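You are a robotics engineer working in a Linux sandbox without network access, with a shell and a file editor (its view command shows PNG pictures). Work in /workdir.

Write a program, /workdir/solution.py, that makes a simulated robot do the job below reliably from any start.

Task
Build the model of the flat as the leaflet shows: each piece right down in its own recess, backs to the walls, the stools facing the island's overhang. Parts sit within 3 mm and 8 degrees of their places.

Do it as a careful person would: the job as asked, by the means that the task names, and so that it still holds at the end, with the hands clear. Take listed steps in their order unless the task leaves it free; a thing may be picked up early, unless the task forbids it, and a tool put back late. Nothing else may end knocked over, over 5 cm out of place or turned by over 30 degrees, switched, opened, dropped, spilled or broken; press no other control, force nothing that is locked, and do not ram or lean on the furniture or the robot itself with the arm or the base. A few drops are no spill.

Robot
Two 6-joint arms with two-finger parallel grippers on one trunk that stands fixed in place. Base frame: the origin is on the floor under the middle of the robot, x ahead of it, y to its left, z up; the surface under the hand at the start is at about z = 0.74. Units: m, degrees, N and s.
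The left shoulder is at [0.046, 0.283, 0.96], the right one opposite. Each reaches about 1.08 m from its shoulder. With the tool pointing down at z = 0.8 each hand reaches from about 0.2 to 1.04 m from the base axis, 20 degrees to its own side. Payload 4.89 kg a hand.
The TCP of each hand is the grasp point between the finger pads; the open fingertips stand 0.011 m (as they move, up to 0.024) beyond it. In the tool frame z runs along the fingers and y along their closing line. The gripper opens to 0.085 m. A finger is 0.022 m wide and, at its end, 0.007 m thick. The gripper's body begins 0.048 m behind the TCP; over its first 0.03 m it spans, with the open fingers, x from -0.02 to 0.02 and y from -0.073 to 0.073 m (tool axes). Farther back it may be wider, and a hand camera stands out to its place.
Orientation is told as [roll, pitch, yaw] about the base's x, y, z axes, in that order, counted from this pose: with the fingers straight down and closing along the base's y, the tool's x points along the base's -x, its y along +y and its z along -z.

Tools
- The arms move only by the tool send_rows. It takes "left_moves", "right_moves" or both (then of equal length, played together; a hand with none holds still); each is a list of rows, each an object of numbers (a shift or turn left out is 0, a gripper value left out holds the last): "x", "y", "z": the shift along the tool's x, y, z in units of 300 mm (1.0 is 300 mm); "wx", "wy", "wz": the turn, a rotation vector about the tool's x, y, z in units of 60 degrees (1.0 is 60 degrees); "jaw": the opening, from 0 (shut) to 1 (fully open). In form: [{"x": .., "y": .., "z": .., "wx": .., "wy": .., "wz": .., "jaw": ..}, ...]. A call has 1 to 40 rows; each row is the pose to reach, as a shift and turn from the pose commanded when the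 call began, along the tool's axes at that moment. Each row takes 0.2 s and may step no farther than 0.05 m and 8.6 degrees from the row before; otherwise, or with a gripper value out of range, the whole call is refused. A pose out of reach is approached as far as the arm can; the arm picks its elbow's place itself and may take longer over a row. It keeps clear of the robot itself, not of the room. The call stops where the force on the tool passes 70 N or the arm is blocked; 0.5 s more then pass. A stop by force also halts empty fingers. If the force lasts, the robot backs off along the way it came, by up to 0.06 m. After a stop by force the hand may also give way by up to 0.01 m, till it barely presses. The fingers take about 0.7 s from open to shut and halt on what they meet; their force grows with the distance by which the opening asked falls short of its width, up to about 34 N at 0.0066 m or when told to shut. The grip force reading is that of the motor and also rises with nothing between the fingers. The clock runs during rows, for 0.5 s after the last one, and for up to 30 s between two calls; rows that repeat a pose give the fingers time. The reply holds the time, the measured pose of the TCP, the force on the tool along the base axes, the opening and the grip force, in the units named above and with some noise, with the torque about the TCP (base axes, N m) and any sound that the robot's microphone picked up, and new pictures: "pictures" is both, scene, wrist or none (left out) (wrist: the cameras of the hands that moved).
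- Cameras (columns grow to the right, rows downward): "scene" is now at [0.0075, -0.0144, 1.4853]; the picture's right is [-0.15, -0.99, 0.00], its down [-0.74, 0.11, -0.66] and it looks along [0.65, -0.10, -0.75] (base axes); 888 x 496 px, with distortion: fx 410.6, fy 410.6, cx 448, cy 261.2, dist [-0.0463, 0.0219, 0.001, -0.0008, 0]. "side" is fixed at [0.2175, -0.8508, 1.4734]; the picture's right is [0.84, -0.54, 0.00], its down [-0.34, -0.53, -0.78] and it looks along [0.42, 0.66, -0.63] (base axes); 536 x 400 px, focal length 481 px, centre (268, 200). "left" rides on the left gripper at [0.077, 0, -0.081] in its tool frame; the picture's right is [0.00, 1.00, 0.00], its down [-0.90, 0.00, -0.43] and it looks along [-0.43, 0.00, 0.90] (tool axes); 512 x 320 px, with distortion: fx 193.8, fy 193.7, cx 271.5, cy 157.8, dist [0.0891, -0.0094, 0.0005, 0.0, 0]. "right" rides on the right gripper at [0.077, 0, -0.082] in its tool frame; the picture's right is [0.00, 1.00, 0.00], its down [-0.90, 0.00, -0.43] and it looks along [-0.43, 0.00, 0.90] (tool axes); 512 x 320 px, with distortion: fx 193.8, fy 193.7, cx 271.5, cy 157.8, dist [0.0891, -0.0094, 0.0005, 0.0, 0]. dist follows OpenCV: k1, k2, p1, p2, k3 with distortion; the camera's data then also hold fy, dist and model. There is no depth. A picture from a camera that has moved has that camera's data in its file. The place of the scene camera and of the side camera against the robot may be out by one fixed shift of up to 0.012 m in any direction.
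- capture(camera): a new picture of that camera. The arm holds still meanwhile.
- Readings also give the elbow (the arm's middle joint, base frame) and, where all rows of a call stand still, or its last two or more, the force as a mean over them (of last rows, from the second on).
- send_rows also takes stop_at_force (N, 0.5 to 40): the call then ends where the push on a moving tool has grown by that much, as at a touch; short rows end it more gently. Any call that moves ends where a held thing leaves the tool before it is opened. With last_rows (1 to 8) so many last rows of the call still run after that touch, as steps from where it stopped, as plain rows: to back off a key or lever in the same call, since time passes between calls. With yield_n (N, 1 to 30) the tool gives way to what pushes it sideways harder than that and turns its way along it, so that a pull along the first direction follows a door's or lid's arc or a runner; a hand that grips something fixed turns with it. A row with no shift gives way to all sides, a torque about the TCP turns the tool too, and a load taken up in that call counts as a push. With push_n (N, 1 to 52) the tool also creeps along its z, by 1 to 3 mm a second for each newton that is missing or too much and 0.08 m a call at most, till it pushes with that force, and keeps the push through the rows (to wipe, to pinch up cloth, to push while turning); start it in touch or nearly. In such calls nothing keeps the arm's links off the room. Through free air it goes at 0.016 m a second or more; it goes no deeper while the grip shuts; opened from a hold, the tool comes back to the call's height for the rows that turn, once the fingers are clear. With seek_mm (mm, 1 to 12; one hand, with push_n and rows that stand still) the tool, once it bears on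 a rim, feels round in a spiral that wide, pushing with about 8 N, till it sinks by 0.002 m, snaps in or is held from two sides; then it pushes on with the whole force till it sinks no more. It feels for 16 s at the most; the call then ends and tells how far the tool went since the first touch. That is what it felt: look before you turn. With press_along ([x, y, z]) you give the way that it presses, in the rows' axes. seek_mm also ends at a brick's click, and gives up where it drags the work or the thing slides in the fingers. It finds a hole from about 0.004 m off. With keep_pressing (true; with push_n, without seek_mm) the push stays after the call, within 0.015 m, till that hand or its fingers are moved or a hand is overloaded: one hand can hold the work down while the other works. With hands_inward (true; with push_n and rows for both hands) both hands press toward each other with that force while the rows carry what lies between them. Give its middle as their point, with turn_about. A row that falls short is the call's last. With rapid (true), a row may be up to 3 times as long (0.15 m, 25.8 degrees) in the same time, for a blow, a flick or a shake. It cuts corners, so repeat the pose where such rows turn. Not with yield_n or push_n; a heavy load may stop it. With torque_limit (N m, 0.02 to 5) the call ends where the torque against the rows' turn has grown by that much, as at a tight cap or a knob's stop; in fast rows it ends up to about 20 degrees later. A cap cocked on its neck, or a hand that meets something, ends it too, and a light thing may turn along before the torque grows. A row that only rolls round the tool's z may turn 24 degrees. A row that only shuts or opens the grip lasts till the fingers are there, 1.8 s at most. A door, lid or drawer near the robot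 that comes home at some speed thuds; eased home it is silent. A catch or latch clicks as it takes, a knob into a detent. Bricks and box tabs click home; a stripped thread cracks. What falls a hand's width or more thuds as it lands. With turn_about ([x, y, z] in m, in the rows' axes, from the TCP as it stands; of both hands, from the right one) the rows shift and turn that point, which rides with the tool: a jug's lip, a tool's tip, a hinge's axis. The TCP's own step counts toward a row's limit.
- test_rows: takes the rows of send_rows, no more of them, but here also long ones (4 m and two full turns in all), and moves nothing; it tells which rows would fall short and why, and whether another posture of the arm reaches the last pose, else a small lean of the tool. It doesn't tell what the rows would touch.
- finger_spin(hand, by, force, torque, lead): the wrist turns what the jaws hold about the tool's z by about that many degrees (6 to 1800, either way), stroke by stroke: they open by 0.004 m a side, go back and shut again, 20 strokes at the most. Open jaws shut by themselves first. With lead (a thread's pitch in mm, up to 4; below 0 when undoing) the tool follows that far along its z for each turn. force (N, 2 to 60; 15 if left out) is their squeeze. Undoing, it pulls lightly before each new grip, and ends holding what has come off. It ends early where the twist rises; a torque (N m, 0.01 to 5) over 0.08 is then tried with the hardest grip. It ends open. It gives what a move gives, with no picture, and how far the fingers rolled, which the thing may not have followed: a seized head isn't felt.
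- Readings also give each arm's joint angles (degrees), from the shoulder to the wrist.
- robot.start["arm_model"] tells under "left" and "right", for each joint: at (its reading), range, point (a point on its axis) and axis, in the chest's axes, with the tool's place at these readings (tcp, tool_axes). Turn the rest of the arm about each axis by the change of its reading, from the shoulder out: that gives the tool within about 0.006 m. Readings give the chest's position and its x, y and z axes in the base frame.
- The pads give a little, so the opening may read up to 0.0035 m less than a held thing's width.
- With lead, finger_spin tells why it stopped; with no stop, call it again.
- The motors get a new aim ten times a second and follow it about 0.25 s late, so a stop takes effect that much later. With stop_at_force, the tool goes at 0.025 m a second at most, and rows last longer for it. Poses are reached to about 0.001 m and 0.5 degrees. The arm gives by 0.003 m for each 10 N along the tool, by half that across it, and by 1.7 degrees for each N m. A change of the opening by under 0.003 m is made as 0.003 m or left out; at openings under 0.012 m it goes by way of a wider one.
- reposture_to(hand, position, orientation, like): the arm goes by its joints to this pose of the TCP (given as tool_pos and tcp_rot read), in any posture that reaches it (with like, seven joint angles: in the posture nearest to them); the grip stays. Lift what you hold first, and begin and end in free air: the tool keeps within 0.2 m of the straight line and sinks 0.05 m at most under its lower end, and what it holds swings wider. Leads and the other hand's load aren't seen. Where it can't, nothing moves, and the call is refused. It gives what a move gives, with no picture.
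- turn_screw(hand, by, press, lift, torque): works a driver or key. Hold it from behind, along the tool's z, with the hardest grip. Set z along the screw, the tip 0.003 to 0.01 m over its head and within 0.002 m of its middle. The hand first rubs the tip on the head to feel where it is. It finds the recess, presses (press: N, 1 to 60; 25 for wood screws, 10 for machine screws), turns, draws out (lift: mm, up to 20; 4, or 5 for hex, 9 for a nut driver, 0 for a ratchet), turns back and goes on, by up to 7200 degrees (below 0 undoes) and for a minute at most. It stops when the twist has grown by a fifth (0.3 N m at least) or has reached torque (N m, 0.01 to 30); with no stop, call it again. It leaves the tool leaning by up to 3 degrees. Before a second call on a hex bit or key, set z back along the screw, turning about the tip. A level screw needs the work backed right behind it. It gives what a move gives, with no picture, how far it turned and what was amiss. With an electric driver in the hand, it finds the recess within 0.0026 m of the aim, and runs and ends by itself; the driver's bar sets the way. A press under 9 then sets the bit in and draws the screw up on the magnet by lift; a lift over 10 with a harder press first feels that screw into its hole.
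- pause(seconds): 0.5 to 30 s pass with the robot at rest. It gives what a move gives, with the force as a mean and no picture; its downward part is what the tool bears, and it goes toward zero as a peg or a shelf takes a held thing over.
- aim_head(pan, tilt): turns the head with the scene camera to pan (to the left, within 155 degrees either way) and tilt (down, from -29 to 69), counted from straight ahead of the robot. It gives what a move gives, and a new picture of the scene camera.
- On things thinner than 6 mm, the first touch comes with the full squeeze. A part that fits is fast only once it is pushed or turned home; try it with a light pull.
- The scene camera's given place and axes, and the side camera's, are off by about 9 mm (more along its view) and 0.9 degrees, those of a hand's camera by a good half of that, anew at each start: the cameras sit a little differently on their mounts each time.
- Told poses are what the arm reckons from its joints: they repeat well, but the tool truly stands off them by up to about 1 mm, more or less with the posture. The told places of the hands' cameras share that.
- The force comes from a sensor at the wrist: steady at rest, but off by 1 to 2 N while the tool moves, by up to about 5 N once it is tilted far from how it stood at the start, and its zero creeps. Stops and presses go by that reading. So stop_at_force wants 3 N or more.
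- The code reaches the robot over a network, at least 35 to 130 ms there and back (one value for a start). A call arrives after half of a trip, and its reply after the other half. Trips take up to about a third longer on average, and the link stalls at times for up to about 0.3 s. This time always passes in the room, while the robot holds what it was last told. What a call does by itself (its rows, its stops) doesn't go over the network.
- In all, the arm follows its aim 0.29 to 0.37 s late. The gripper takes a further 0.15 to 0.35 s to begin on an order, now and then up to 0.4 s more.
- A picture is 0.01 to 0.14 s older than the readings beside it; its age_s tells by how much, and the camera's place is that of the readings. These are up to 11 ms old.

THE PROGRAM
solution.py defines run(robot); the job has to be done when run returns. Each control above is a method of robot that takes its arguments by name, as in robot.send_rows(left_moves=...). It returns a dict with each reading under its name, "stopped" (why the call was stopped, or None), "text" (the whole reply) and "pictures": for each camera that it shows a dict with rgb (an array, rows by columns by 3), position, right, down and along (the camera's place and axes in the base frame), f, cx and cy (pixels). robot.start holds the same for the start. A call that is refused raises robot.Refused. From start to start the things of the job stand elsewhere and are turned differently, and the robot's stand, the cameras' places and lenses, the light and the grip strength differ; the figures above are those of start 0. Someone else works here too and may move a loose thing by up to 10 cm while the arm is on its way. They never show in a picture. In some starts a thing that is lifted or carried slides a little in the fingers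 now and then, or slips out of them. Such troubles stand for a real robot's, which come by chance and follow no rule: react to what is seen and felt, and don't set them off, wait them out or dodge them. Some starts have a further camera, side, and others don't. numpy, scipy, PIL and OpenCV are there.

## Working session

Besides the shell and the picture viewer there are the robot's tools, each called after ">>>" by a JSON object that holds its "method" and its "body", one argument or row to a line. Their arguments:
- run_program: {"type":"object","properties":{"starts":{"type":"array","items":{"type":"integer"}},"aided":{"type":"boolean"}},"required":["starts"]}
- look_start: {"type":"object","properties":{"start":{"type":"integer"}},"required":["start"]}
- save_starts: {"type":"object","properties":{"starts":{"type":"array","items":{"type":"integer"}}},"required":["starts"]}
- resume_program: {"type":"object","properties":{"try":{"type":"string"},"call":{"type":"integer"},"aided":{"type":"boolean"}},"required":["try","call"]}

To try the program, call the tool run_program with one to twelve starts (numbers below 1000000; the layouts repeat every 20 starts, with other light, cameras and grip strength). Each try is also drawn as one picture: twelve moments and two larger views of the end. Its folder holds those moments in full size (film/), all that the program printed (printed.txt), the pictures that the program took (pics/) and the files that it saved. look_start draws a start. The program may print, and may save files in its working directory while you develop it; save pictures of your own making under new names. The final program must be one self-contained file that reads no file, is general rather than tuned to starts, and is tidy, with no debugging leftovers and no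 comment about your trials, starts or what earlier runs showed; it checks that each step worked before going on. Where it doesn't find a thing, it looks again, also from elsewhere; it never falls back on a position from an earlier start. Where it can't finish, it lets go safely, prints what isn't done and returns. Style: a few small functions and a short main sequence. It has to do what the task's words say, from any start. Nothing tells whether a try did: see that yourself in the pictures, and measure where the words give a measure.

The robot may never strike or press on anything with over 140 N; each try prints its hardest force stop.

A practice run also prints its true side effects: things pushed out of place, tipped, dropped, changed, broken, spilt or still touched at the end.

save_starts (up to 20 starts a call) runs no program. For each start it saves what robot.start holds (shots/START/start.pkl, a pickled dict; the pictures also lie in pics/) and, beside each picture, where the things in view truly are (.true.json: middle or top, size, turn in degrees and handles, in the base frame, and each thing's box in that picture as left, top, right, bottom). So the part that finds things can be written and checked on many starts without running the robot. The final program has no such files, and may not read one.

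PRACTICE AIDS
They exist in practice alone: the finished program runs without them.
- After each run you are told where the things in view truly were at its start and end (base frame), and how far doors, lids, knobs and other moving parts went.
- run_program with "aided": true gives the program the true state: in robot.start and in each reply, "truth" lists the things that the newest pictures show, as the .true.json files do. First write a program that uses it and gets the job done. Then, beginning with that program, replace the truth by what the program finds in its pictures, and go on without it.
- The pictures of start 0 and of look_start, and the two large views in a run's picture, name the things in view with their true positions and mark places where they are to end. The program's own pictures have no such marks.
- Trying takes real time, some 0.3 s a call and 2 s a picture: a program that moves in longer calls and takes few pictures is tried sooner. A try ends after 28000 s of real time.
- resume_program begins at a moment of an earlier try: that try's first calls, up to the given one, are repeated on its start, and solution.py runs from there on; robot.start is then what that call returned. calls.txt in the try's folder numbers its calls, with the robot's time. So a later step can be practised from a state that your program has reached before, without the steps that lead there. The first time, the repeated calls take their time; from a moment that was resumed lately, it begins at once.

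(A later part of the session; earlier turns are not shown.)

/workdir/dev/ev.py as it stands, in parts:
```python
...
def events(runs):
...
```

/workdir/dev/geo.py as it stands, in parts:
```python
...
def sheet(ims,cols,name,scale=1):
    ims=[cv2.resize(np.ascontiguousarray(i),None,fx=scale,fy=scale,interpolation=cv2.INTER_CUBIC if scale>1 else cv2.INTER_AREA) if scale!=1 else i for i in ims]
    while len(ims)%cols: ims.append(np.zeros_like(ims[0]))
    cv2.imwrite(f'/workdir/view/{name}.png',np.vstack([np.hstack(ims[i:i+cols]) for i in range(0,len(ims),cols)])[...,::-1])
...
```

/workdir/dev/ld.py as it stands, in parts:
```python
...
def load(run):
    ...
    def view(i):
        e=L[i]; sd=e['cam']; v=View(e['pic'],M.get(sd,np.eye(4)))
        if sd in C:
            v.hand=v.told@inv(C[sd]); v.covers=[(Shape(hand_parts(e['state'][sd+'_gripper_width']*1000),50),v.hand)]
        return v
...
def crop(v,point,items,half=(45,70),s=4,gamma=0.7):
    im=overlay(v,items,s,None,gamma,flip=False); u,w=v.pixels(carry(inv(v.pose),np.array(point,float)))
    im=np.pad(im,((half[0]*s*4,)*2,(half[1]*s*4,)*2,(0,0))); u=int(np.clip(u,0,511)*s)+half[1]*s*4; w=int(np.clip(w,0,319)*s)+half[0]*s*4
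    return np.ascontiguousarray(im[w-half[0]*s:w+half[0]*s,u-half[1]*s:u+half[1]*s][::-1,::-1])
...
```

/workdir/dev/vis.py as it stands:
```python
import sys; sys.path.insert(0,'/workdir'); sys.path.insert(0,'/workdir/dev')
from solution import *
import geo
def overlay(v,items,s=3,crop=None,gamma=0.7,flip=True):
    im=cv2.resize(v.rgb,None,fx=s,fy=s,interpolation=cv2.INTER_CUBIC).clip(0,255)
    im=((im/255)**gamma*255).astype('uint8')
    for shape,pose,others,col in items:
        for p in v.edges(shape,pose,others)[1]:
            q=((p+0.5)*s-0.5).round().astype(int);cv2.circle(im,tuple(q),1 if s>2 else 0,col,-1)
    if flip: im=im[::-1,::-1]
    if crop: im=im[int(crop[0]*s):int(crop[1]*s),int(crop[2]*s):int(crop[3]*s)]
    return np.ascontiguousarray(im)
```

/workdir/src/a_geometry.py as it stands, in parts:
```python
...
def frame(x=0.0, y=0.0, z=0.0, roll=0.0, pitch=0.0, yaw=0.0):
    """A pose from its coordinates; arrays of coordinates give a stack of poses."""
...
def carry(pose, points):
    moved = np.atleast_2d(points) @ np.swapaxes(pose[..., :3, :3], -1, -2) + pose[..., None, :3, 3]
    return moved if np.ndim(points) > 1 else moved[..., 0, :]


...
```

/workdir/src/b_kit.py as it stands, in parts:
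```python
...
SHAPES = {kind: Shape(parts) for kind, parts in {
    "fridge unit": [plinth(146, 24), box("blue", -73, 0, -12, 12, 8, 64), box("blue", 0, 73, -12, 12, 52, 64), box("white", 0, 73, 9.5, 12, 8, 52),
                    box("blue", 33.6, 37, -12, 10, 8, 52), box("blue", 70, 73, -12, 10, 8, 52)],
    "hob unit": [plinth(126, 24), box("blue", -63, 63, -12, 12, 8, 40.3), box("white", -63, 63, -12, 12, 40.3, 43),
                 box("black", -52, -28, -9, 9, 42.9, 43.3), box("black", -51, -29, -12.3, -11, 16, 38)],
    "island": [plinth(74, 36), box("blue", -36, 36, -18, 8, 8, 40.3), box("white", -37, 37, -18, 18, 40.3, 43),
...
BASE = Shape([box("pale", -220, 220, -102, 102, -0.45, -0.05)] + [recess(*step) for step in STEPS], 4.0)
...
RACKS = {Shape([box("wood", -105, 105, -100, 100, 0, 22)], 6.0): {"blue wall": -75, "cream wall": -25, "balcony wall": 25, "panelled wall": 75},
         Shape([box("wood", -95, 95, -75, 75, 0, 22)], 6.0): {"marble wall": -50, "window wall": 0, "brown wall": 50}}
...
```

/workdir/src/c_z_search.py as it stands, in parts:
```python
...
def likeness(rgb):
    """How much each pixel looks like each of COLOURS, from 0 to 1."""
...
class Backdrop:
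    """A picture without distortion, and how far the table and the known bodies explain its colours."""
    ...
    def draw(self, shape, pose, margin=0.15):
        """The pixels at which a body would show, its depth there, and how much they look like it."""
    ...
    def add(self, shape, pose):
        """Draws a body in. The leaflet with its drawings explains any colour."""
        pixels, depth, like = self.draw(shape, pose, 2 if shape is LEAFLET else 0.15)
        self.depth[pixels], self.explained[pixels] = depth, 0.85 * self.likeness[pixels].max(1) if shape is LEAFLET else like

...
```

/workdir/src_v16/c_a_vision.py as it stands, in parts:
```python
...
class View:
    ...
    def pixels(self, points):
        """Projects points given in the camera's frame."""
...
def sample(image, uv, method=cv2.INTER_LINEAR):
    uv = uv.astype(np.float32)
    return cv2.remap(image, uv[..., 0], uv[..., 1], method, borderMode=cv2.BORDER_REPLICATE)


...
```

```bash
cd /workdir; dev/nt 018_start16 1130 1583 | grep -vE "base|track|gripped|held|shut|touch|grey" | cut -c1-130; echo; dev/nt 018_start19 1080 1400 | grep -vE "base|gripped|held|shut|touch|grey"| cut -c1-130
```

```text
p147 1131.2 locate panelled wall [643.4 13.1 753.9 -0. 0. -93.1] m0.96 a0.93 g0.38
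p147 1131.2 truth [ 0.4 0.1 -0.1] yaw 180 tilt 0 0
p147 1131.2 seat [0.2 0.3 0.3]
p149 1142.8 locate balcony wall [562.9 113.1 754.1 0. 0. -3.5] m0.92 a0.82 g0.62
p149 1142.8 truth [0.9 0.1 0.1] yaw 179 tilt 0 0
p149 1142.8 seat [0.2 0.7 0.5]
p151 1154.0 locate brown wall [ 589.3 -463.7 752. -0. -0. -89.2] m0.82 a0.94 g0.38
p151 1154.0 seat [239.1 150.6 1.6]
p151 1154.0 grip brown wall right [ 32. 0. -90.2 0. 0. 0. ] 22.0
p155 1192.1 stop stopped in row 11 (right hand): force [-0.2, -0.1, 0.5]
p155 1197.8 stop stopped in row 6 (right hand): force [-0.1, -0.1, 0.6]
p155 1197.8 down -7.8
p157 1208.2 locate brown wall [ 457.7 -218.8 754. -0. -0. 86.8] m0.91 a0.73 g0.63
p157 1208.2 seat [1.3 0.2 0.4]
p159 1218.5 locate window wall [ 539.7 -297.7 754. 0. 0. 176.9] m0.86 a0.87 g0.40
p159 1218.5 truth [0.7 0.3 0.1] yaw 180 tilt 0 0
p159 1218.5 seat [0.4 0.9 0.4]
p161 1230.7 locate cream wall [524.8 289.5 752. -0. -0. -96. ] m0.88 a0.78 g0.33
p161 1230.7 truth [0.8 0.5 0.1] yaw 0 tilt 0 0
p161 1230.7 seat [259.4 42.3 1.6]
p161 1230.7 grip cream wall right [ 41. 0. -84.7 0. 0. 0. ] 22.0
p165 1261.8 stop stopped in row 11 (right hand): force [0.0, 0.6, 0.0]
p165 1267.6 stop stopped in row 7 (right hand): force [-0.2, 0.3, -0.3]
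p165 1267.6 down -7.9
p167 1278.3 locate cream wall [473.1 32.7 754. 0. 0. 86.5] m0.91 a0.90 g0.65
p167 1278.3 truth [1.1 0.7 0.1] yaw 180 tilt 0 0
p167 1278.3 seat [0.5 1.2 0.4]
p169 1287.8 locate balcony wall [562.1 113.2 754. 0. 0. -3.5] m0.90 a0.89 g0.57
p169 1287.8 truth [-0.9 0.2 0.1] yaw 179 tilt 0 0
p169 1287.8 seat [1.1 4.2 0.4]
p169 1287.8 grip balcony wall right [ 31. 0. -84.7 0. 0. 0. ] 22.0
p173 1315.5 stop stopped in row 13 (right hand): force [0.0, 0.1, 0.3]
p173 1321.4 stop stopped in row 7 (right hand): force [0.4, 0.1, 0.7]
p173 1321.4 down -8.3
p175 1332.6 locate balcony wall [561.2 113.2 754.1 0. 0. -3.3] m0.90 a0.93 g0.58
p175 1332.6 truth [-0.8 0.2 0.1] yaw 180 tilt 0 0
p175 1332.6 seat [1.7 4. 0.4]
p175 1332.6 grip balcony wall right [ 31. 0. -84.7 0. 0. 0. ] 22.0
p179 1358.2 stop stopped in row 5 (right hand): force [0.2, 0.7, -0.1]
p179 1364.3 stop stopped in row 5 (right hand): force [0.3, -0.1, 0.1]
p179 1364.3 down -7.1
p181 1374.9 locate balcony wall [ 591.4 115.4 782. 1.5 20.9 -180. ] m0.94 a0.93 g0.57
p181 1374.9 truth [1.1 0.4 0.4] yaw 0 tilt 21 21
p181 1374.9 seat [33.7 7.8 56.7]
p183 1386.3 locate balcony wall [ 591.6 115.4 782. 1.6 20.9 -180. ] m0.94 a0.89 g0.58
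p183 1386.3 truth [1.3 0.5 0.4] yaw 0 tilt 21 21
p183 1386.3 seat [33.7 8.8 56.7]
p183 1386.3 turn balcony wall right 5.4 hand [577.7 116.5 819.7 1.5 4.5 179.6] to [342.7 72.4 780.1 0. -16.4 89.8] 8.2 12
p183 1426.7 stop stopped in row 14 (right hand): force [0.3, -1.2, 0.1]
p183 1426.7 set down [342.8 73.7 740. -0. -0.1 89.7]
p185 1439.2 locate balcony wall [343. 73.8 740. -0. 0. 89.9] m0.88 a0.95 g0.79
p185 1439.2 truth [-0. -0.2 0. ] yaw 0 tilt 0 0
p185 1439.2 seat [296.3 134.5 13.6]
p187 1448.8 locate cream wall [473. 32.4 754. 0. 0. 86.7] m0.89 a0.93 g0.63
p187 1448.8 truth [1. 0.5 0.1] yaw 180 tilt 0 0
p187 1448.8 seat [0.4 0.8 0.4]
p189 1458.6 locate panelled wall [655.4 14.4 753.9 -0. -0. -93.4] m0.95 a0.70 g0.36
p189 1458.6 truth [ 7.4 1.4 -0. ] yaw 180 tilt 0 9
p189 1458.6 seat [ 1.6 11.7 0.3]
p189 1458.6 grip panelled wall right [ 51. -0. -84.7 0. 0. -180. ] 22.0
p193 1490.4 stop stopped in row 13 (right hand): force [0.3, -0.5, 1.2]
p193 1496.2 stop stopped in row 7 (right hand): force [0.3, 0.7, 0.3]
p193 1496.2 down -8.1
p195 1506.9 locate panelled wall [645.5 12.5 754.1 0. -0. -93.5] m0.91 a0.93 g0.34
p195 1506.9 truth [0.5 0.5 0.1] yaw 179 tilt 0 0
p195 1506.9 seat [0.2 0.5 0.4]
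p195 1506.9 grip balcony wall right [ 31. 0. -84.7 0. 0. 0. ] 22.0
p199 1541.5 stop stopped in row 13 (right hand): force [0.2, 0.0, 0.4]
p199 1547.0 stop stopped in row 6 (right hand): force [1.4, -0.3, 1.5]
p199 1547.0 down -7.0
p201 1557.9 locate balcony wall [563.8 112.9 754. 0. -0. -3.7] m0.86 a0.89 g0.57
p201 1557.9 truth [-1.2 -0.1 0. ] yaw -1 tilt 0 0
p201 1557.9 seat [1.8 0.9 0.4]
p203 1567.5 locate cream wall [475. 32.9 754. 0. 0. 86.4] m0.90 a0.92 g0.64
p203 1567.5 truth [ 1. -0.1 0.1] yaw 179 tilt 0 0
p203 1567.5 seat [0.7 0.6 0.4]
p205 1577.0 locate panelled wall [645.6 12.6 753.9 -0. 0. -93.5] m0.91 a0.91 g0.31
p205 1577.0 truth [ 0.6 0.6 -0. ] yaw 179 tilt 0 0
p205 1577.0 seat [0.4 0.3 0.3]

p143 1089.3 locate brown wall [ 732.7 -506.8 752. 0. 0. -81.2] m0.82 a0.82 g0.23
p143 1089.3 seat [241.6 243.3 2. ]
p143 1089.3 grip brown wall right [ 32. -0. -90.2 0. 0. -180. ] 22.0
p144 1096.2 track [-0.5 -0.6 -0. -0.1 -0. -0. ] m0.79 a0.91
p147 1126.7 stop stopped in row 12 (right hand): force [-0.9, -0.5, 1.0]
p147 1132.6 stop stopped in row 8 (right hand): force [-0.8, -0.5, 1.0]
p147 1132.6 down -8.3
p149 1143.2 locate brown wall [ 481.4 -281.5 754. -0. 0. 93.7] m0.92 a0.75 g0.65
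p149 1143.2 seat [0.5 0.2 0. ]
p151 1152.5 locate window wall [ 571.7 -352.1 754. 0. 0. -177. ] m0.89 a0.76 g0.41
p151 1152.5 truth [ 0.7 -1.1 0.1] yaw 180 tilt 0 0
p151 1152.5 seat [0.7 1.6 0. ]
p153 1163.8 locate cream wall [648.1 212.2 773.9 -88.1 11.7 -92. ] m0.88 a0.65 g0.30
p153 1163.8 truth [ 54.1 -21.4 -16.8] yaw 0 tilt 88 0
p153 1163.8 seat [234.8 290.4 79.6]
p155 1174.7 locate cream wall [649.2 212.9 766. -90. 0. -92.2] m0.86 a0.45 g0.16
p155 1174.7 truth [ 55.3 -20.6 -26. ] yaw 0 tilt 90 0
p155 1174.7 seat [232.8 292.3 72.1]
p155 1174.7 hand over left 4.9 5.4 80.1 [687.9 177.3 776.2 0. 0.6 87.8] [646.1 130.7 869.2 -44.6 -6.3 -6.3] [ 689.5 116.3 869.9 -4
p155 1197.1 stop stopped in row 14 (left hand): force [0.6, 0.1, 2.5]
p155 1197.1 TROUBLE cream wall: the left arm was stopped: stopped in row 14 (left hand): force 
p157 1205.5 locate cream wall [639.6 233.5 762.1 -0. 0. 88.2] m0.79 a0.46 g0.17
p157 1205.5 truth [ 5.6 1.5 10.1] yaw -180 tilt 0 0
p157 1205.5 seat [254.3 199.8 8.1]
p159 1217.7 locate cream wall [641.3 232.8 762. 0. -0. 87.4] m0.78 a0.56 g0.16
p159 1217.7 truth [ 7.3 0.8 10. ] yaw 179 tilt 0 0
p159 1217.7 seat [253.7 202.6 8. ]
p161 1230.7 locate balcony wall [549.6 61. 754. -0. -0. 3. ] m0.89 a0.75 g0.61
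p161 1230.7 truth [1.6 1. 0.1] yaw -180 tilt 0 0
p161 1230.7 seat [0. 1.2 0. ]
p161 1230.7 grip cream wall left [ 41. -0. -84.7 0. 0. -180. ] 22.0
p162 1239.7 track [-0.9 -1.6 0. -1.2 -0. -0.2] m0.28 a0.59
p162 1239.7 TROUBLE cream wall: it is no longer where it was
p164 1248.4 locate cream wall [641.7 224.4 753.9 -4.6 -0. 87.5] m0.83 a0.70 g0.25
p164 1248.4 truth [ 4.4 -7.5 1.9] yaw 180 tilt 5 0
p164 1248.4 seat [244.9 196.6 0.7]
p166 1261.0 locate balcony wall [549.4 59.8 754.1 0. 0. 3.2] m0.92 a0.58 g0.64
p166 1261.0 truth [ 1.4 -0.2 0.2] yaw -180 tilt 0 0
p166 1261.0 seat [0.2 0.5 0.1]
p166 1261.0 turn cream wall left 5.49 hand [638.8 225.1 790. 4.6 1.3 -92.4] to [446.1 260.8 776.2 0. 1.3 -97.9] 8.0 12
p166 1296.0 stop stopped in row 12 (left hand): force [-0.3, -0.4, 0.3]
p166 1296.0 set down [445.8 260.1 741.1 0.5 -0. 82.3]
p168 1308.3 locate cream wall [446.9 267.1 740.1 0. -0. 81.9] m0.84 a0.74 g0.78
p168 1308.3 truth [1.9 0.1 0.2] yaw 180 tilt 0 0
p168 1308.3 seat [299.8 22.3 13.8]
p170 1319.9 locate balcony wall [549.4 60.4 754. -0. -0. 2.9] m0.91 a0.62 g0.64
p170 1319.9 truth [1.4 0.4 0.1] yaw 180 tilt 0 0
p170 1319.9 seat [0.3 0.5 0.1]
p170 1319.9 grip cream wall left [ 41. -0. -84.7 0. 0. -180. ] 22.0
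p171 1326.8 track [-2.2 0.2 0. 0.5 -0. -0. ] m0.76 a0.72
p174 1360.9 stop stopped in row 13 (left hand): force [-0.5, 0.4, 0.6]
p174 1367.0 stop stopped in row 8 (left hand): force [-0.1, -3.0, 1.7]
p174 1367.0 down -7.5
p176 1377.7 locate cream wall [468. -28.8 754.1 0. -0. 93.4] m0.89 a0.81 g0.69
p176 1377.7 truth [ 1. -0.8 0.1] yaw 0 tilt 0 0
p176 1377.7 seat [0.2 1.4 0.1]
p178 1389.2 locate balcony wall [548.9 62.2 754. 0. 0. 4.5] m0.85 a0.68 g0.57
p178 1389.2 truth [0.9 2.2 0. ] yaw -178 tilt 0 0
p178 1389.2 seat [0.3 2.4 0. ]
```

```bash
cd /workdir; dev/nt 018_start16 1130 1400 | grep -E "base|held|touch|track|gripped" | cut -c1-130; cat > /tmp/v.py <<'E'
run=sys.argv[1]; L,view,E,B=load(run); ims=[]
for p in map(int,sys.argv[2:]):
    e=[e for e in E if e['pics'][1]==p][0]
    for i in e['pics']:
        v=view(i); sh=SHAPES[e['kind']]
        ims.append(crop(v,carry(e['pose'],sh.middle),[(sh,e['pose'],(255,0,0)),(sh,e['expected'],(0,0,255))],half=(70,100),s=3))
geo.sheet(ims,2,'a')
E
grep -n "def overlay" -A14 dev/vis.py; dev/go 018_start19 153 157 164 < /tmp/v.py
```

```text
p147 1131.2 base [551.2 -92.7 -93.2] 0.97
p149 1142.8 base [551.4 -92.3 -93.3] 0.9
p152 1161.9 track [-0.1 0.2 0. 0.2 -0. -0.1] m0.80 a0.95
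p153 1167.7 gripped [ 32. 0.2 -90.4 0. 0. -0.2] [-0.2 0.2 0. ] 1.09
p154 1182.7 held [-0. -0. 0.5 -0. -0.1 0.1] 1.03
p154 1182.7 base [551.2 -92.5 -93.2] 0.87
p155 1188.4 held [-0. -0. 0.5 -0.1 -0.1 0.2] 1.05
p155 1188.4 base [551.1 -92.4 -93.2] 0.96
p155 1192.1 touch -0.1 -1.0
p157 1208.2 base [551.2 -92.7 -93.3] 0.76
p159 1218.5 base [551. -92.7 -93.3] 0.81
p162 1237.1 track [ 0.4 0.4 -0. 0.2 0. -0. ] m0.86 a0.98
p163 1242.7 gripped [ 41.1 0.1 -84.5 -0.1 0. -0. ] [-0.5 0.1 0. ] 1.35
p164 1252.4 held [-0. -0. 0.3 -0. -0.1 0. ] 1.37
p164 1252.4 base [551. -92.7 -93.4] 0.94
p165 1258.1 held [-0. -0. 0.3 -0. -0.1 0. ] 1.43
p165 1258.1 base [551.3 -92.1 -93.3] 0.94
p165 1261.8 touch -0.1 -1.0
p167 1278.3 base [551.1 -92.5 -93.3] 0.77
p169 1287.8 base [551.5 -88.7 -93.3] 0.75
p170 1295.5 track [ 0.2 0. 0. 0.1 -0. -0. ] m0.75 a0.73
p171 1301.7 gripped [ 32.3 0.2 -84.7 -0. 0. 0. ] [1.9 0.2 0. ] 1.41
p172 1306.0 held [ 0.1 -0.1 -0.8 -0. 0.5 0. ] 1.22
p172 1306.0 base [551.4 -92.5 -93.3] 0.93
p173 1311.5 held [ 0.1 -0.1 -0.8 -0. 0.5 0. ] 1.0
p173 1311.5 base [551.7 -92.1 -93.2] 0.95
p173 1315.5 touch -1.5 -1.0
p175 1332.6 base [551.4 -88.7 -93.3] 0.79
p176 1340.1 track [ 0.4 -0. 0. 0. -0. -0.3] m0.76 a0.69
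p177 1345.9 gripped [ 29.1 0.2 -85.3 -0. 0. 0.1] [-2.9 0.2 0. ] 1.49
p178 1350.1 held [ 2.2 -0. -4.7 -0. 10.4 -0.1] 0.75
p178 1350.1 base [551.4 -92.3 -93.2] 0.94
p179 1355.8 held [ 2.2 -0. -4.7 -0. 10.4 -0.1] 1.0
p179 1355.8 base [551.1 -92.2 -93.1] 0.8
p179 1358.2 touch 5.6 -1.0
p181 1374.9 base [551.4 -91.9 -93.2] 0.78
p183 1386.3 base [551.4 -92.6 -93.3] 0.93
4:def overlay(v,items,s=3,crop=None,gamma=0.7,flip=True):
5-    im=cv2.resize(v.rgb,None,fx=s,fy=s,interpolation=cv2.INTER_CUBIC).clip(0,255)
6-    im=((im/255)**gamma*255).astype('uint8')
7-    for shape,pose,others,col in items:
8-        for p in v.edges(shape,pose,others)[1]:
9-            q=((p+0.5)*s-0.5).round().astype(int);cv2.circle(im,tuple(q),1 if s>2 else 0,col,-1)
10-    if flip: im=im[::-1,::-1]
11-    if crop: im=im[int(crop[0]*s):int(crop[1]*s),int(crop[2]*s):int(crop[3]*s)]
12-    return np.ascontiguousarray(im)Traceback (most recent call last):
  File "/tmp/go_31826.py", line 8, in <module>
    ims.append(crop(v,carry(e['pose'],sh.middle),[(sh,e['pose'],(255,0,0)),(sh,e['expected'],(0,0,255))],half=(70,100),s=3))
               ~~~~^^^^^^^^^^^^^^^^^^^^^^^^^^^^^^^^^^^^^^^^^^^^^^^^^^^^^^^^^^^^^^^^^^^^^^^^^^^^^^^^^^^^^^^^^^^^^^^^^^^^^^^^
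  File "/workdir/dev/ld.py", line 31, in crop
    im=overlay(v,items,s,None,gamma,flip=False); u,w=v.pixels(carry(inv(v.pose),np.array(point,float)))
  File "/workdir/dev/vis.py", line 7, in overlay
    for shape,pose,others,col in items:
        ^^^^^^^^^^^^^^^^^^^^^
ValueError: not enough values to unpack (expected 4, got 3)
```

```bash
cd /workdir; cat > dev/v.py <<'E'
run=sys.argv[1]; L,view,E,B=load(run); ims=[]
for p in map(int,sys.argv[2:]):
    e=[e for e in E if e['pics'][1]==p][0]
    for i in e['pics']:
        v=view(i); sh=SHAPES[e['kind']]
        ims.append(crop(v,carry(e['pose'],sh.middle),[(sh,e['pose'],e['others'],(255,0,0)),(sh,e['expected'],e['others'],(0,0,255))],half=(70,100),s=3))
geo.sheet(ims,2,'a')
E
dev/go 018_start19 153 157 164 < dev/v.py
dev/go <<'E'
L,view,E,B=load('018_start16'); ims=[]
for p in (169,175):
    e=[e for e in E if e['pics'][1]==p][0]; base=e['others'][-1][1]
    oth=e['others'][:-1]+[(SHAPES[e['kind']],e['pose'])]
    for i in e['pics']:
        ims.append(overlay(view(i),[(BASE,base,oth,(255,0,0)),(BASE,frame(551.1,-92.5,762,0,0,-93.3),oth,(0,0,255))],2))
geo.sheet(ims,2,'b')
E
```

```text
(no output)
```

View /workdir/view/a.png

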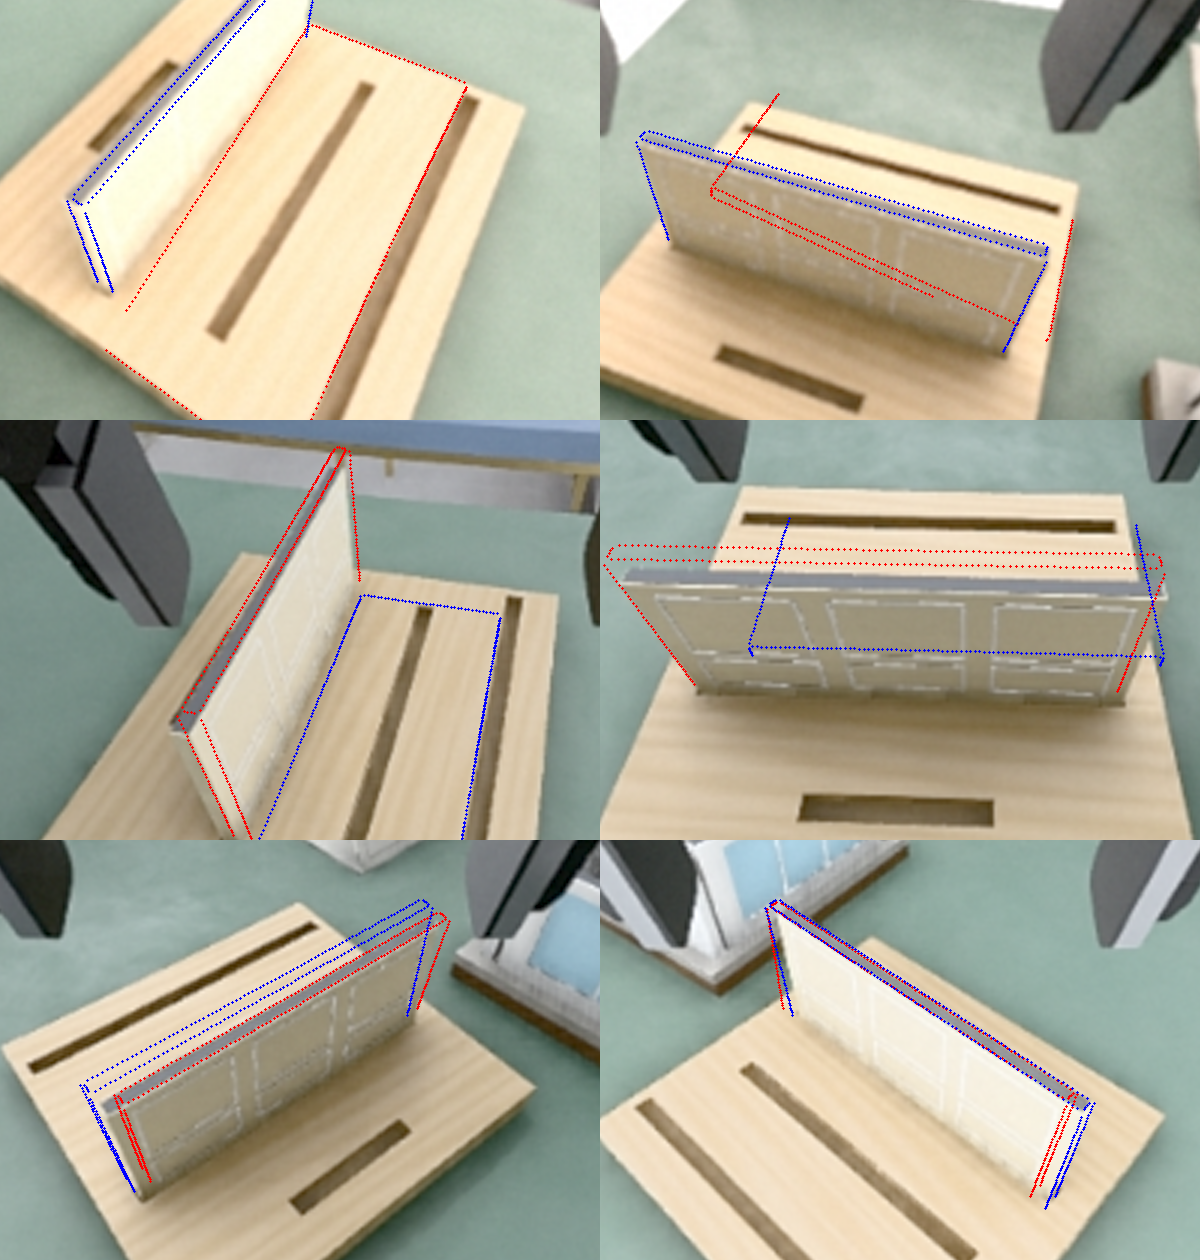

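View /workdir/view/b.png

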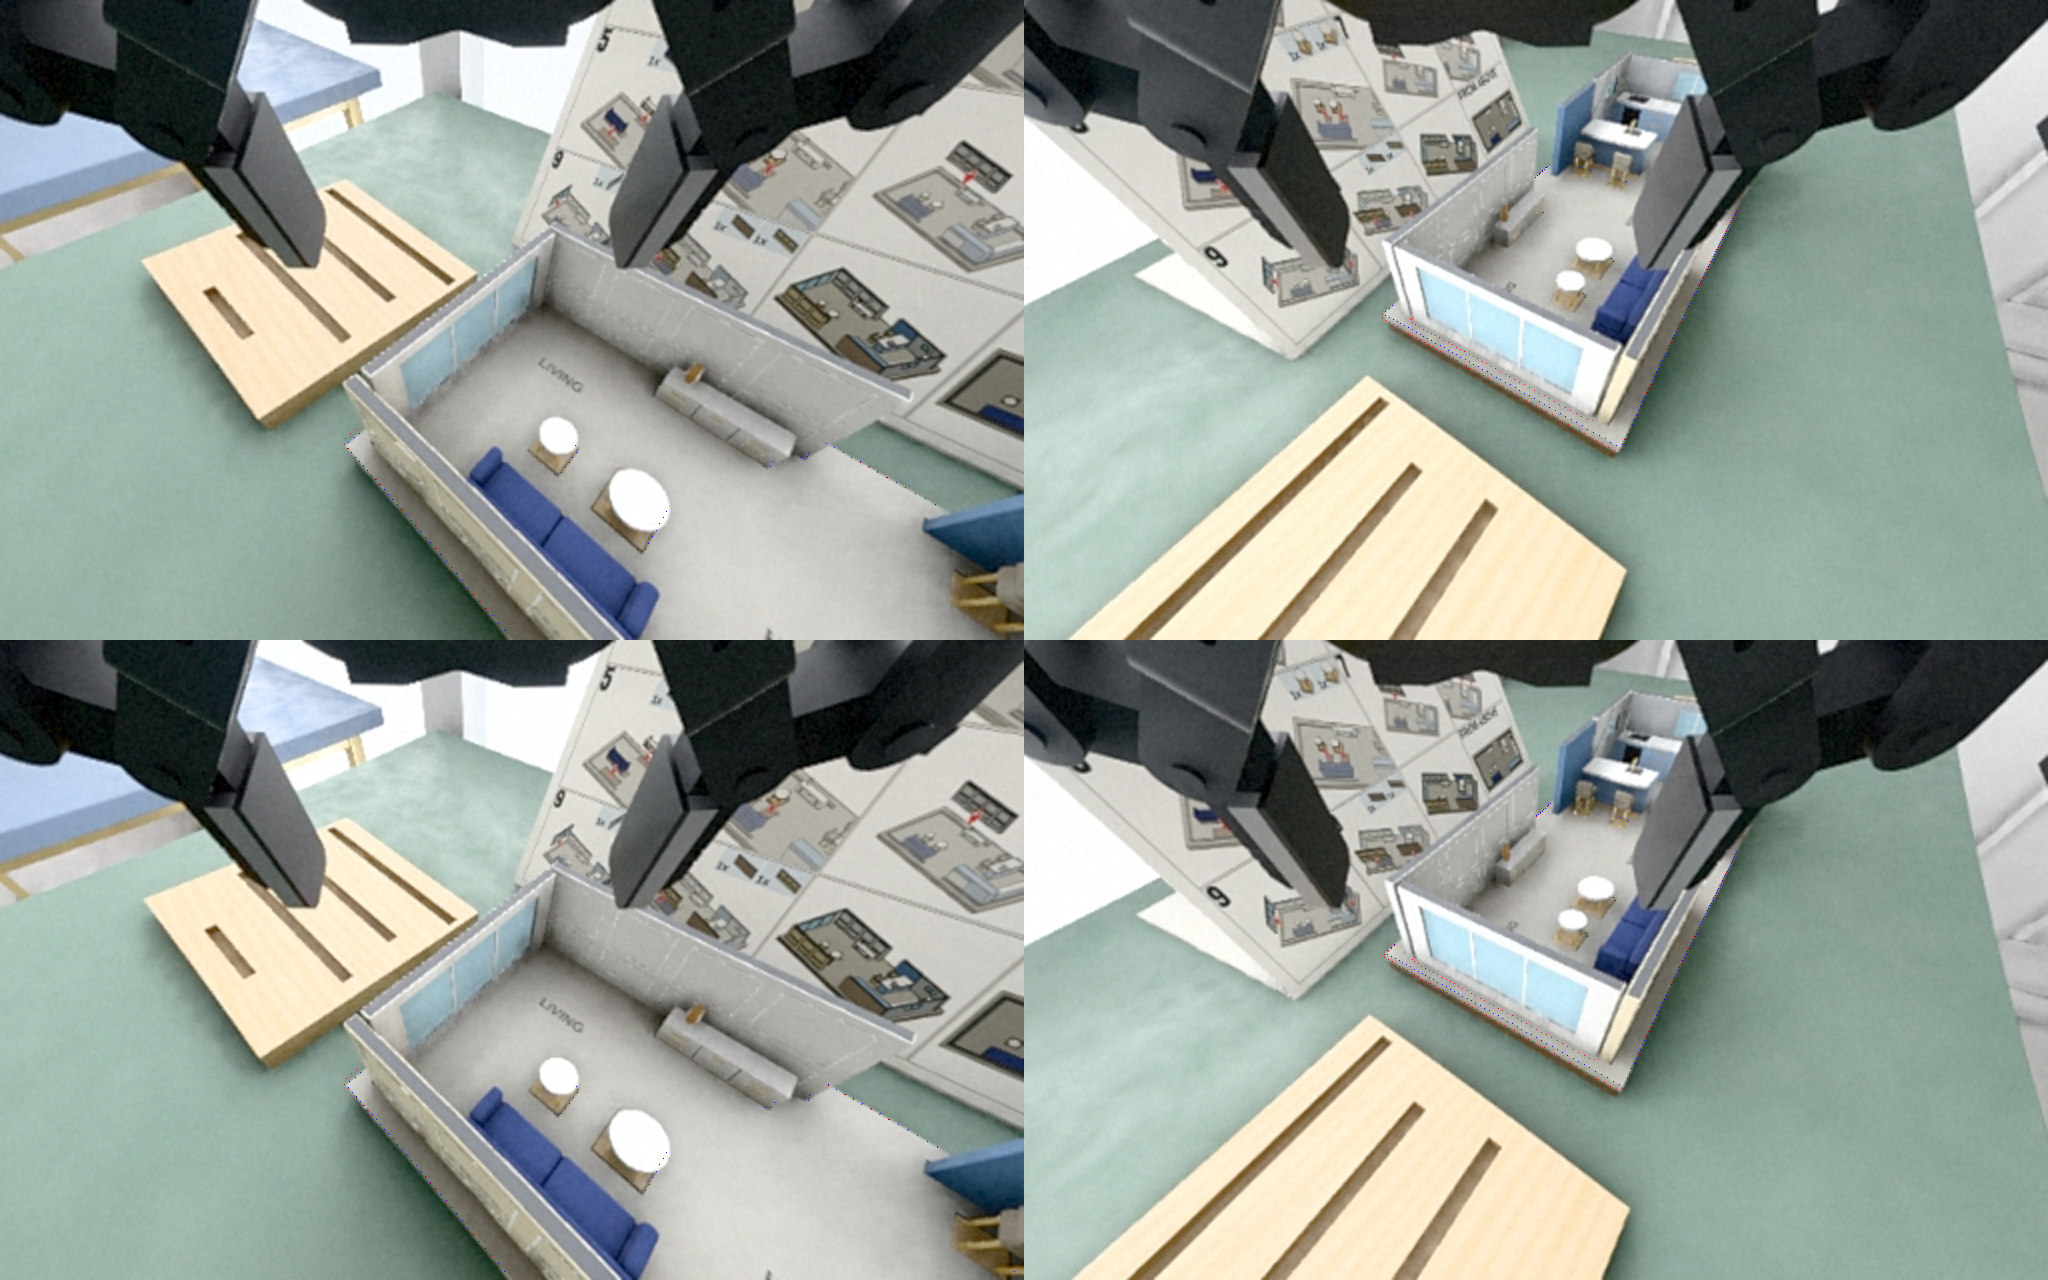

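```bash
cd /workdir; awk '$1>1160 && $1<1250 && ($2=="best"||$2=="locate")' runs/018_start19/notes.txt | cut -c1-200; cat dev/w3.py dev/ev.py
```

```text
1163.8       best 0.46(0.62,0.92) 0.23(0.71,0.35) 0.24(0.72,0.37)
1163.8       best 0.52(0.62,0.92) 0.44(0.62,0.91) 0.24(0.69,0.24) 0.25(0.71,0.59) 0.21(0.70,0.43) 0.25(0.59,0.54) 0.28(0.60,0.60) 0.22(0.54,0.65) -0.00(0.45,0.29)
1163.8       best 0.24(0.67,0.21) 0.35(0.70,0.30)
1163.8       best 0.53(0.89,0.49) 0.42(0.87,0.33)
1163.8       best 0.56(0.83,0.45) 0.40(0.82,0.51)
1163.8       best 0.57(0.87,0.56) 0.54(0.88,0.57)
1163.8       best 0.34(0.75,0.27) 0.38(0.81,0.19)
1163.8       best 0.49(0.86,0.35) 0.48(0.87,0.47)
1163.8       best 0.49(0.84,0.30) 0.45(0.84,0.36)
1163.8       best 0.56(0.89,0.51) 0.44(0.86,0.36)
1163.8       best 0.31(0.73,0.22) 0.34(0.77,0.24)
1163.8       best 0.27(0.72,0.18) 0.31(0.73,0.26)
1163.8       best 0.26(0.70,0.30) 0.43(0.89,0.49) 0.43(0.83,0.45) 0.44(0.87,0.56) 0.24(0.81,0.19) 0.36(0.86,0.35) 0.37(0.84,0.30) 0.44(0.89,0.51) 0.34(0.77,0.24) 0.31(0.73,0.26)
1163.8       best 0.49(0.87,0.56) 0.56(0.88,0.66) 0.47(0.88,0.40) 0.52(0.88,0.58) 0.53(0.87,0.61) 0.42(0.84,0.46) 0.43(0.86,0.48) 0.50(0.87,0.65) 0.54(0.89,0.69) 0.50(0.87,0.74) 0.44(0.90,0.70)
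1163.8       best 0.56(0.62,0.92) 0.57(0.88,0.66)
1163.8       best 0.60(0.88,0.65) 0.54(0.87,0.62)
1163.8 locate cream wall [648.1 212.2 773.9 -88.1  11.7 -92. ] m0.88 a0.65 g0.30
1174.7       best 0.36(0.86,0.45) 0.32(0.86,0.40) 0.32(0.85,0.44)
1174.7       best 0.41(0.86,0.45) 0.30(0.88,0.31) 0.34(0.86,0.39) 0.31(0.86,0.43) 0.37(0.87,0.49) 0.37(0.87,0.48) 0.36(0.87,0.45) 0.32(0.85,0.37) 0.26(0.80,0.31)
1174.7       best 0.33(0.68,0.29) 0.31(0.69,0.30)
1174.7       best 0.40(0.87,0.45) 0.27(0.84,0.23)
1174.7       best 0.43(0.83,0.41) 0.33(0.82,0.35)
1174.7       best 0.34(0.84,0.28) 0.41(0.88,0.45)
1174.7       best 0.42(0.74,0.35) 0.40(0.74,0.37)
1174.7       best 0.48(0.82,0.52) 0.44(0.87,0.58)
1174.7       best 0.45(0.84,0.40) 0.38(0.86,0.42)
1174.7       best 0.38(0.84,0.26) 0.39(0.84,0.42)
1174.7       best 0.17(0.69,0.19) 0.21(0.73,0.39)
1174.7       best 0.18(0.70,0.22) 0.16(0.71,0.32)
1174.7       best 0.24(0.68,0.29) 0.33(0.87,0.45) 0.34(0.83,0.41) 0.40(0.88,0.45) 0.32(0.74,0.35) 0.39(0.82,0.52) 0.35(0.84,0.40) 0.35(0.84,0.42) 0.20(0.73,0.39) 0.10(0.70,0.22)
1174.7       best 0.42(0.88,0.45) 0.37(0.86,0.46) 0.37(0.84,0.43) 0.38(0.87,0.44) 0.46(0.87,0.63) 0.41(0.85,0.53) 0.46(0.88,0.61) 0.46(0.88,0.61) 0.43(0.90,0.60) 0.43(0.92,0.61) 0.41(0.91,0.64)
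1174.7       best 0.49(0.86,0.45) 0.48(0.88,0.61)
1174.7       best 0.37(0.86,0.45) 0.29(0.85,0.35)
1174.7 locate cream wall [649.2 212.9 766.  -90.    0.  -92.2] m0.86 a0.45 g0.16
1205.5       best 0.18(0.73,0.55) 0.16(0.73,0.55) 0.13(0.71,0.56)
1205.5       best 0.24(0.73,0.55) 0.10(0.75,0.39) 0.10(0.72,0.32) 0.12(0.78,0.44) 0.11(0.75,0.42) 0.08(0.76,0.34) 0.13(0.75,0.48) 0.15(0.73,0.52) 0.12(0.73,0.46)
1205.5       best 0.38(0.78,0.41) 0.35(0.75,0.59)
1205.5       best -0.56(0.08,0.12) 0.22(0.60,0.27)
1205.5       best 0.57(0.65,0.24) 0.64(0.81,0.27)
1205.5       best 0.47(0.83,0.48) 0.36(0.79,0.53)
1205.5       best 0.52(0.85,0.52) 0.46(0.88,0.54)
1205.5       best 0.50(0.83,0.53) 0.38(0.84,0.43)
1205.5       best 0.56(0.47,0.68) 0.58(0.54,0.61)
1205.5       best -0.60(0.07,0.13) 0.23(0.53,0.34)
1205.5       best 0.19(0.55,0.46) 0.18(0.58,0.42)
1205.5       best 0.20(0.48,0.32) 0.24(0.55,0.49)
1205.5       best 0.32(0.78,0.41) 0.16(0.60,0.27) 0.13(0.81,0.27) 0.39(0.83,0.48) 0.41(0.85,0.52) 0.42(0.83,0.53) 0.25(0.54,0.61) 0.19(0.53,0.34) 0.17(0.55,0.46) 0.20(0.55,0.49)
1205.5       best 0.42(0.83,0.53) 0.33(0.79,0.44) 0.36(0.79,0.52) 0.40(0.84,0.51) 0.39(0.83,0.51) 0.30(0.77,0.48) 0.33(0.80,0.47) 0.37(0.84,0.44) 0.40(0.82,0.53) 0.36(0.81,0.46) 0.33(0.75,0.53)
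1205.5       best 0.31(0.73,0.55) 0.41(0.83,0.53)
1205.5       best 0.50(0.79,0.46) 0.43(0.83,0.54)
1205.5 locate cream wall [639.6 233.5 762.1  -0.    0.   88.2] m0.79 a0.46 g0.17
1217.7       best 0.41(0.78,0.57) 0.38(0.78,0.56) 0.38(0.77,0.57)
1217.7       best 0.47(0.78,0.57) 0.36(0.77,0.48) 0.34(0.75,0.46) 0.29(0.74,0.54) 0.42(0.77,0.70) 0.45(0.77,0.75) 0.33(0.73,0.61) 0.24(0.70,0.53) 0.14(0.66,0.49)
1217.7       best 0.54(0.53,0.26) 0.65(0.54,0.54)
1217.7       best 0.55(0.53,0.23) 0.72(0.54,0.63)
1217.7       best 0.79(0.54,0.63) 0.68(0.54,0.59)
1217.7       best 0.60(0.54,0.35) 0.65(0.54,0.61)
1217.7       best 0.44(0.81,0.44) 0.35(0.79,0.40)
1217.7       best 0.49(0.53,0.19) 0.65(0.53,0.52)
1217.7       best 0.81(0.54,0.72) 0.73(0.54,0.64)
1217.7       best 0.64(0.54,0.59) 0.64(0.54,0.66)
1217.7       best 0.69(0.53,0.60) 0.60(0.53,0.57)
1217.7       best 0.62(0.52,0.43) 0.55(0.53,0.44)
1217.7       best 0.43(0.54,0.54) 0.48(0.54,0.63) 0.45(0.54,0.63) 0.47(0.54,0.61) 0.36(0.81,0.44) 0.44(0.53,0.52) 0.49(0.54,0.72) 0.43(0.54,0.59) 0.41(0.53,0.60) 0.35(0.52,0.43)
1217.7       best 0.69(0.54,0.72) 0.60(0.51,0.60) 0.63(0.51,0.73) 0.61(0.54,0.62) 0.66(0.54,0.73) 0.57(0.54,0.69) 0.62(0.54,0.69) 0.64(0.54,0.71) 0.66(0.54,0.66) 0.66(0.54,0.65) 0.68(0.54,0.67)
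1217.7       best 0.54(0.78,0.57) 0.49(0.54,0.72)
1217.7       best 0.54(0.78,0.56) 0.38(0.81,0.48)
1217.7 locate cream wall [641.3 232.8 762.    0.   -0.   87.4] m0.78 a0.56 g0.16
1230.7       best 0.93(0.90,0.75) 0.85(0.91,0.57) 0.84(0.91,0.55)
1230.7       best 0.98(0.90,0.75) 0.80(0.91,0.47) 0.81(0.91,0.51) 0.22(0.52,0.18) 0.54(0.66,0.47) 0.69(0.76,0.62) 0.86(0.88,0.81) 0.55(0.74,0.48) 0.37(0.66,0.44)
1230.7       best 1.06(0.89,0.75) 0.73(0.76,0.64)
1230.7 locate balcony wall [549.6  61.  754.   -0.   -0.    3. ] m0.89 a0.75 g0.61
1248.4       best 0.40(0.78,0.56) 0.36(0.77,0.52) 0.37(0.77,0.52)
1248.4       best 0.46(0.78,0.56) 0.42(0.79,0.59) 0.49(0.83,0.70) 0.29(0.74,0.52) 0.42(0.78,0.65) 0.45(0.78,0.73) 0.34(0.73,0.62) 0.24(0.70,0.52) 0.12(0.66,0.45)
1248.4       best 0.59(0.53,0.29) 0.68(0.53,0.57)
1248.4       best 0.60(0.53,0.37) 0.72(0.54,0.63)
1248.4       best 0.81(0.54,0.75) 0.74(0.54,0.68)
1248.4       best 0.63(0.53,0.29) 0.72(0.54,0.68)
1248.4       best 0.44(0.81,0.45) 0.41(0.81,0.51)
1248.4       best 0.52(0.53,0.17) 0.71(0.53,0.63)
1248.4       best 0.78(0.54,0.64) 0.72(0.54,0.63)
1248.4       best 0.73(0.53,0.60) 0.72(0.54,0.70)
1248.4       best 0.69(0.52,0.59) 0.63(0.53,0.61)
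1248.4       best 0.63(0.52,0.46) 0.61(0.53,0.52)
1248.4       best 0.45(0.53,0.57) 0.48(0.54,0.63) 0.50(0.54,0.75) 0.50(0.54,0.68) 0.36(0.81,0.45) 0.48(0.53,0.63) 0.46(0.54,0.64) 0.45(0.53,0.60) 0.41(0.52,0.59) 0.36(0.52,0.46)
1248.4       best 0.72(0.54,0.68) 0.68(0.54,0.63) 0.70(0.54,0.68) 0.53(0.51,0.33) 0.67(0.54,0.63) 0.71(0.53,0.71) 0.72(0.54,0.72) 0.69(0.54,0.67) 0.67(0.54,0.62) 0.50(0.54,0.26) 0.47(0.54,0.23)
1248.4       best 0.67(0.83,0.70) 0.54(0.54,0.68)
1248.4       best 0.67(0.83,0.70) 0.47(0.83,0.56)
1248.4 locate cream wall [641.7 224.4 753.9  -4.6  -0.   87.5] m0.83 a0.70 g0.25
from ev import *
import sys
res=[]
runs=sys.argv[2:] or RUNS
for n,(e,view) in enumerate(events(runs)):
    if n%2!=int(sys.argv[1]) or 'truth' not in e: continue
    t=e['truth']; sh=SHAPES[e['kind']]; ex=norm(carry(e['expected'],sh.middle)-np.array(t['centre'])*1000)
    if ex>110 or not is_wall(e['kind']) or e['run']=='016_start6' and 340<e['pics'][1]<365 or (not is_wall(e['kind']) and ex<8 and t.get('tilt',0)<3): continue
    I=Inspection([view(i) for i in e['pics']],sh,e['others']); t0=time.time()
    a=I.near(e['expected']); b=None; s=a
    if not (a.clear() and norm(carry(a.pose-e['expected'],sh.middle))<8 and tilt(a.pose)<3):
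        b=I.anywhere(); s=I.best([a,b],0.15 if abs(e['expected'][2,3]-752)<0.5 else 0.04)
    if is_wall(e['kind']):
        G=[]; solution.note=lambda *a:G.append(a[1]) if 'grey' in a[0] else None
        s=I.right_way_up(s,e['expected'][:3,3])
        if G and 0.25<G[0]<0.7: print('GREY',e['run'][4:],e['pics'][1],e['kind'],t.get('tilt',0),G[0])
    d,dt=err(e,s.pose)
    f=lambda x:f'{err(e,x.pose)[0].round()} t{tilt(x.pose):.0f} g{x.gain/(x.area+1):.2f} m{x.match:.2f} a{x.agree:.2f}|' if x else ''
    print('BAD' if norm(d)>4 or dt>4 else 'ok',e['run'][4:],e['pics'][1],e['kind'],t.get('tilt',0),'ex',round(ex),'near' if s is a else 'any',f(s),f(a),round(time.time()-t0,1),flush=True)
from ld import *
import solution
_LF={}
def events(runs):
    for run in runs:
        L,view,E,B=load(run)
        f=f'/workdir/runs/{run}/leaflet.pkl'
        if not os.path.exists(f):
            c=coords([p for s,p in E[0]['others'] if s is LEAFLET][0]); c[3]=60; c[2]=744
            pickle.dump(fit_leaflet([view(i) for i in range(1,9)],frame(*c),[(BOARD,B['right'])]),open(f,'wb'))
        lf=pickle.load(open(f,'rb'))
        for e in E:
            e['others']=[(s,lf if s is LEAFLET else p) for s,p in e['others']]; e['run']=run
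            yield e,view
def err(e,pose):
    t=e['truth']; d=carry(pose,SHAPES[e['kind']].middle)-np.array(t['centre'])*1000
    return d, abs(tilt(pose)-t.get('tilt',0))
RUNS=['015_start1','015_start4','016_start0','016_start2','016_start6','016_start7','016_start10','016_start11']
```

```bash
cd /workdir; cat > /tmp/t.py <<'E'
from ev import *
def tone(rgb):
    red, green, blue = np.moveaxis(np.log(cv2.GaussianBlur(rgb, (0, 0), 0.6) + 8), 2, 0)
    tone = np.dstack([red - green, blue - green, (red + green + blue) / 3])
    table = (tone[..., 0] < -0.04) & (tone[..., 1] < 0.02) & (tone[..., 0] + tone[..., 1] < -0.18)
    return tone-np.median(tone[table],axis=0)
np.set_printoptions(precision=2,suppress=True,linewidth=200)
for e,view in events(['018_start19','018_start15','018_start16','018_start21','018_start24']):
    if e['kind']!='cream wall' or abs(e['expected'][2,3]-752)>0.5: continue
    for i in e['pics']:
        v=view(i); b=Backdrop(v,[]); rgb=sample(v.rgb,v.pixels(b.rays)); T=tone(rgb)
        px,d,l=b.draw(SHAPES['cream wall'],e['expected']); b.add(SHAPES['cream wall'],e['expected'])
        rack=[p for s,p in e['others'] if s is list(RACKS)[0]][0]; px2,d2,l2=b.draw(list(RACKS)[0],rack)
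        print(e['run'],i,'wall',np.median(rgb[px],0).round(),np.median(T[px],0),round(l.mean(),2),'rack',np.median(rgb[px2],0).round(),np.median(T[px2],0),round(l2.mean(),2),'as cream',round(b.likeness[px2][:,10].mean(),2))
E
dev/go < /tmp/t.py
```

```text
018_start19 152 wall [254. 251. 212.] [ 0.12 -0.02  0.42] 0.41 rack [254. 223. 169.] [ 0.23 -0.13  0.31] 0.61 as cream 0.85
018_start19 153 wall [151. 128.  92.] [ 0.3  -0.16 -0.07] 0.73 rack [219. 180. 132.] [ 0.34 -0.15  0.27] 0.78 as cream 0.6
018_start15 156 wall [243. 232. 202.] [ 0.22 -0.03  0.38] 0.87 rack [240. 209. 165.] [ 0.3  -0.14  0.28] 0.92 as cream 0.88
018_start15 157 wall [130. 119.  90.] [ 0.3  -0.17 -0.11] 0.73 rack [192. 168. 130.] [ 0.34 -0.15  0.23] 0.87 as cream 0.6
018_start16 160 wall [221. 209. 180.] [ 0.24 -0.04  0.45] 0.89 rack [218. 188. 146.] [ 0.32 -0.14  0.34] 0.93 as cream 0.78
018_start16 161 wall [149. 137. 106.] [ 0.29 -0.14 -0.02] 0.78 rack [215. 188. 148.] [ 0.33 -0.13  0.29] 0.86 as cream 0.7
018_start21 151 wall [243. 223. 191.] [ 0.22 -0.03  0.35] 0.83 rack [240. 202. 154.] [ 0.3  -0.14  0.25] 0.91 as cream 0.85
018_start21 152 wall [154. 136. 104.] [ 0.28 -0.14 -0.12] 0.8 rack [221. 189. 144.] [ 0.33 -0.15  0.2 ] 0.88 as cream 0.68
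018_start24 156 wall [255. 254. 230.] [0.17 0.03 0.35] 0.52 rack [254. 242. 188.] [ 0.21 -0.12  0.26] 0.53 as cream 0.82
018_start24 157 wall [135. 120.  90.] [ 0.29 -0.13 -0.06] 0.8 rack [198. 168. 126.] [ 0.33 -0.16  0.26] 0.82 as cream 0.64
```

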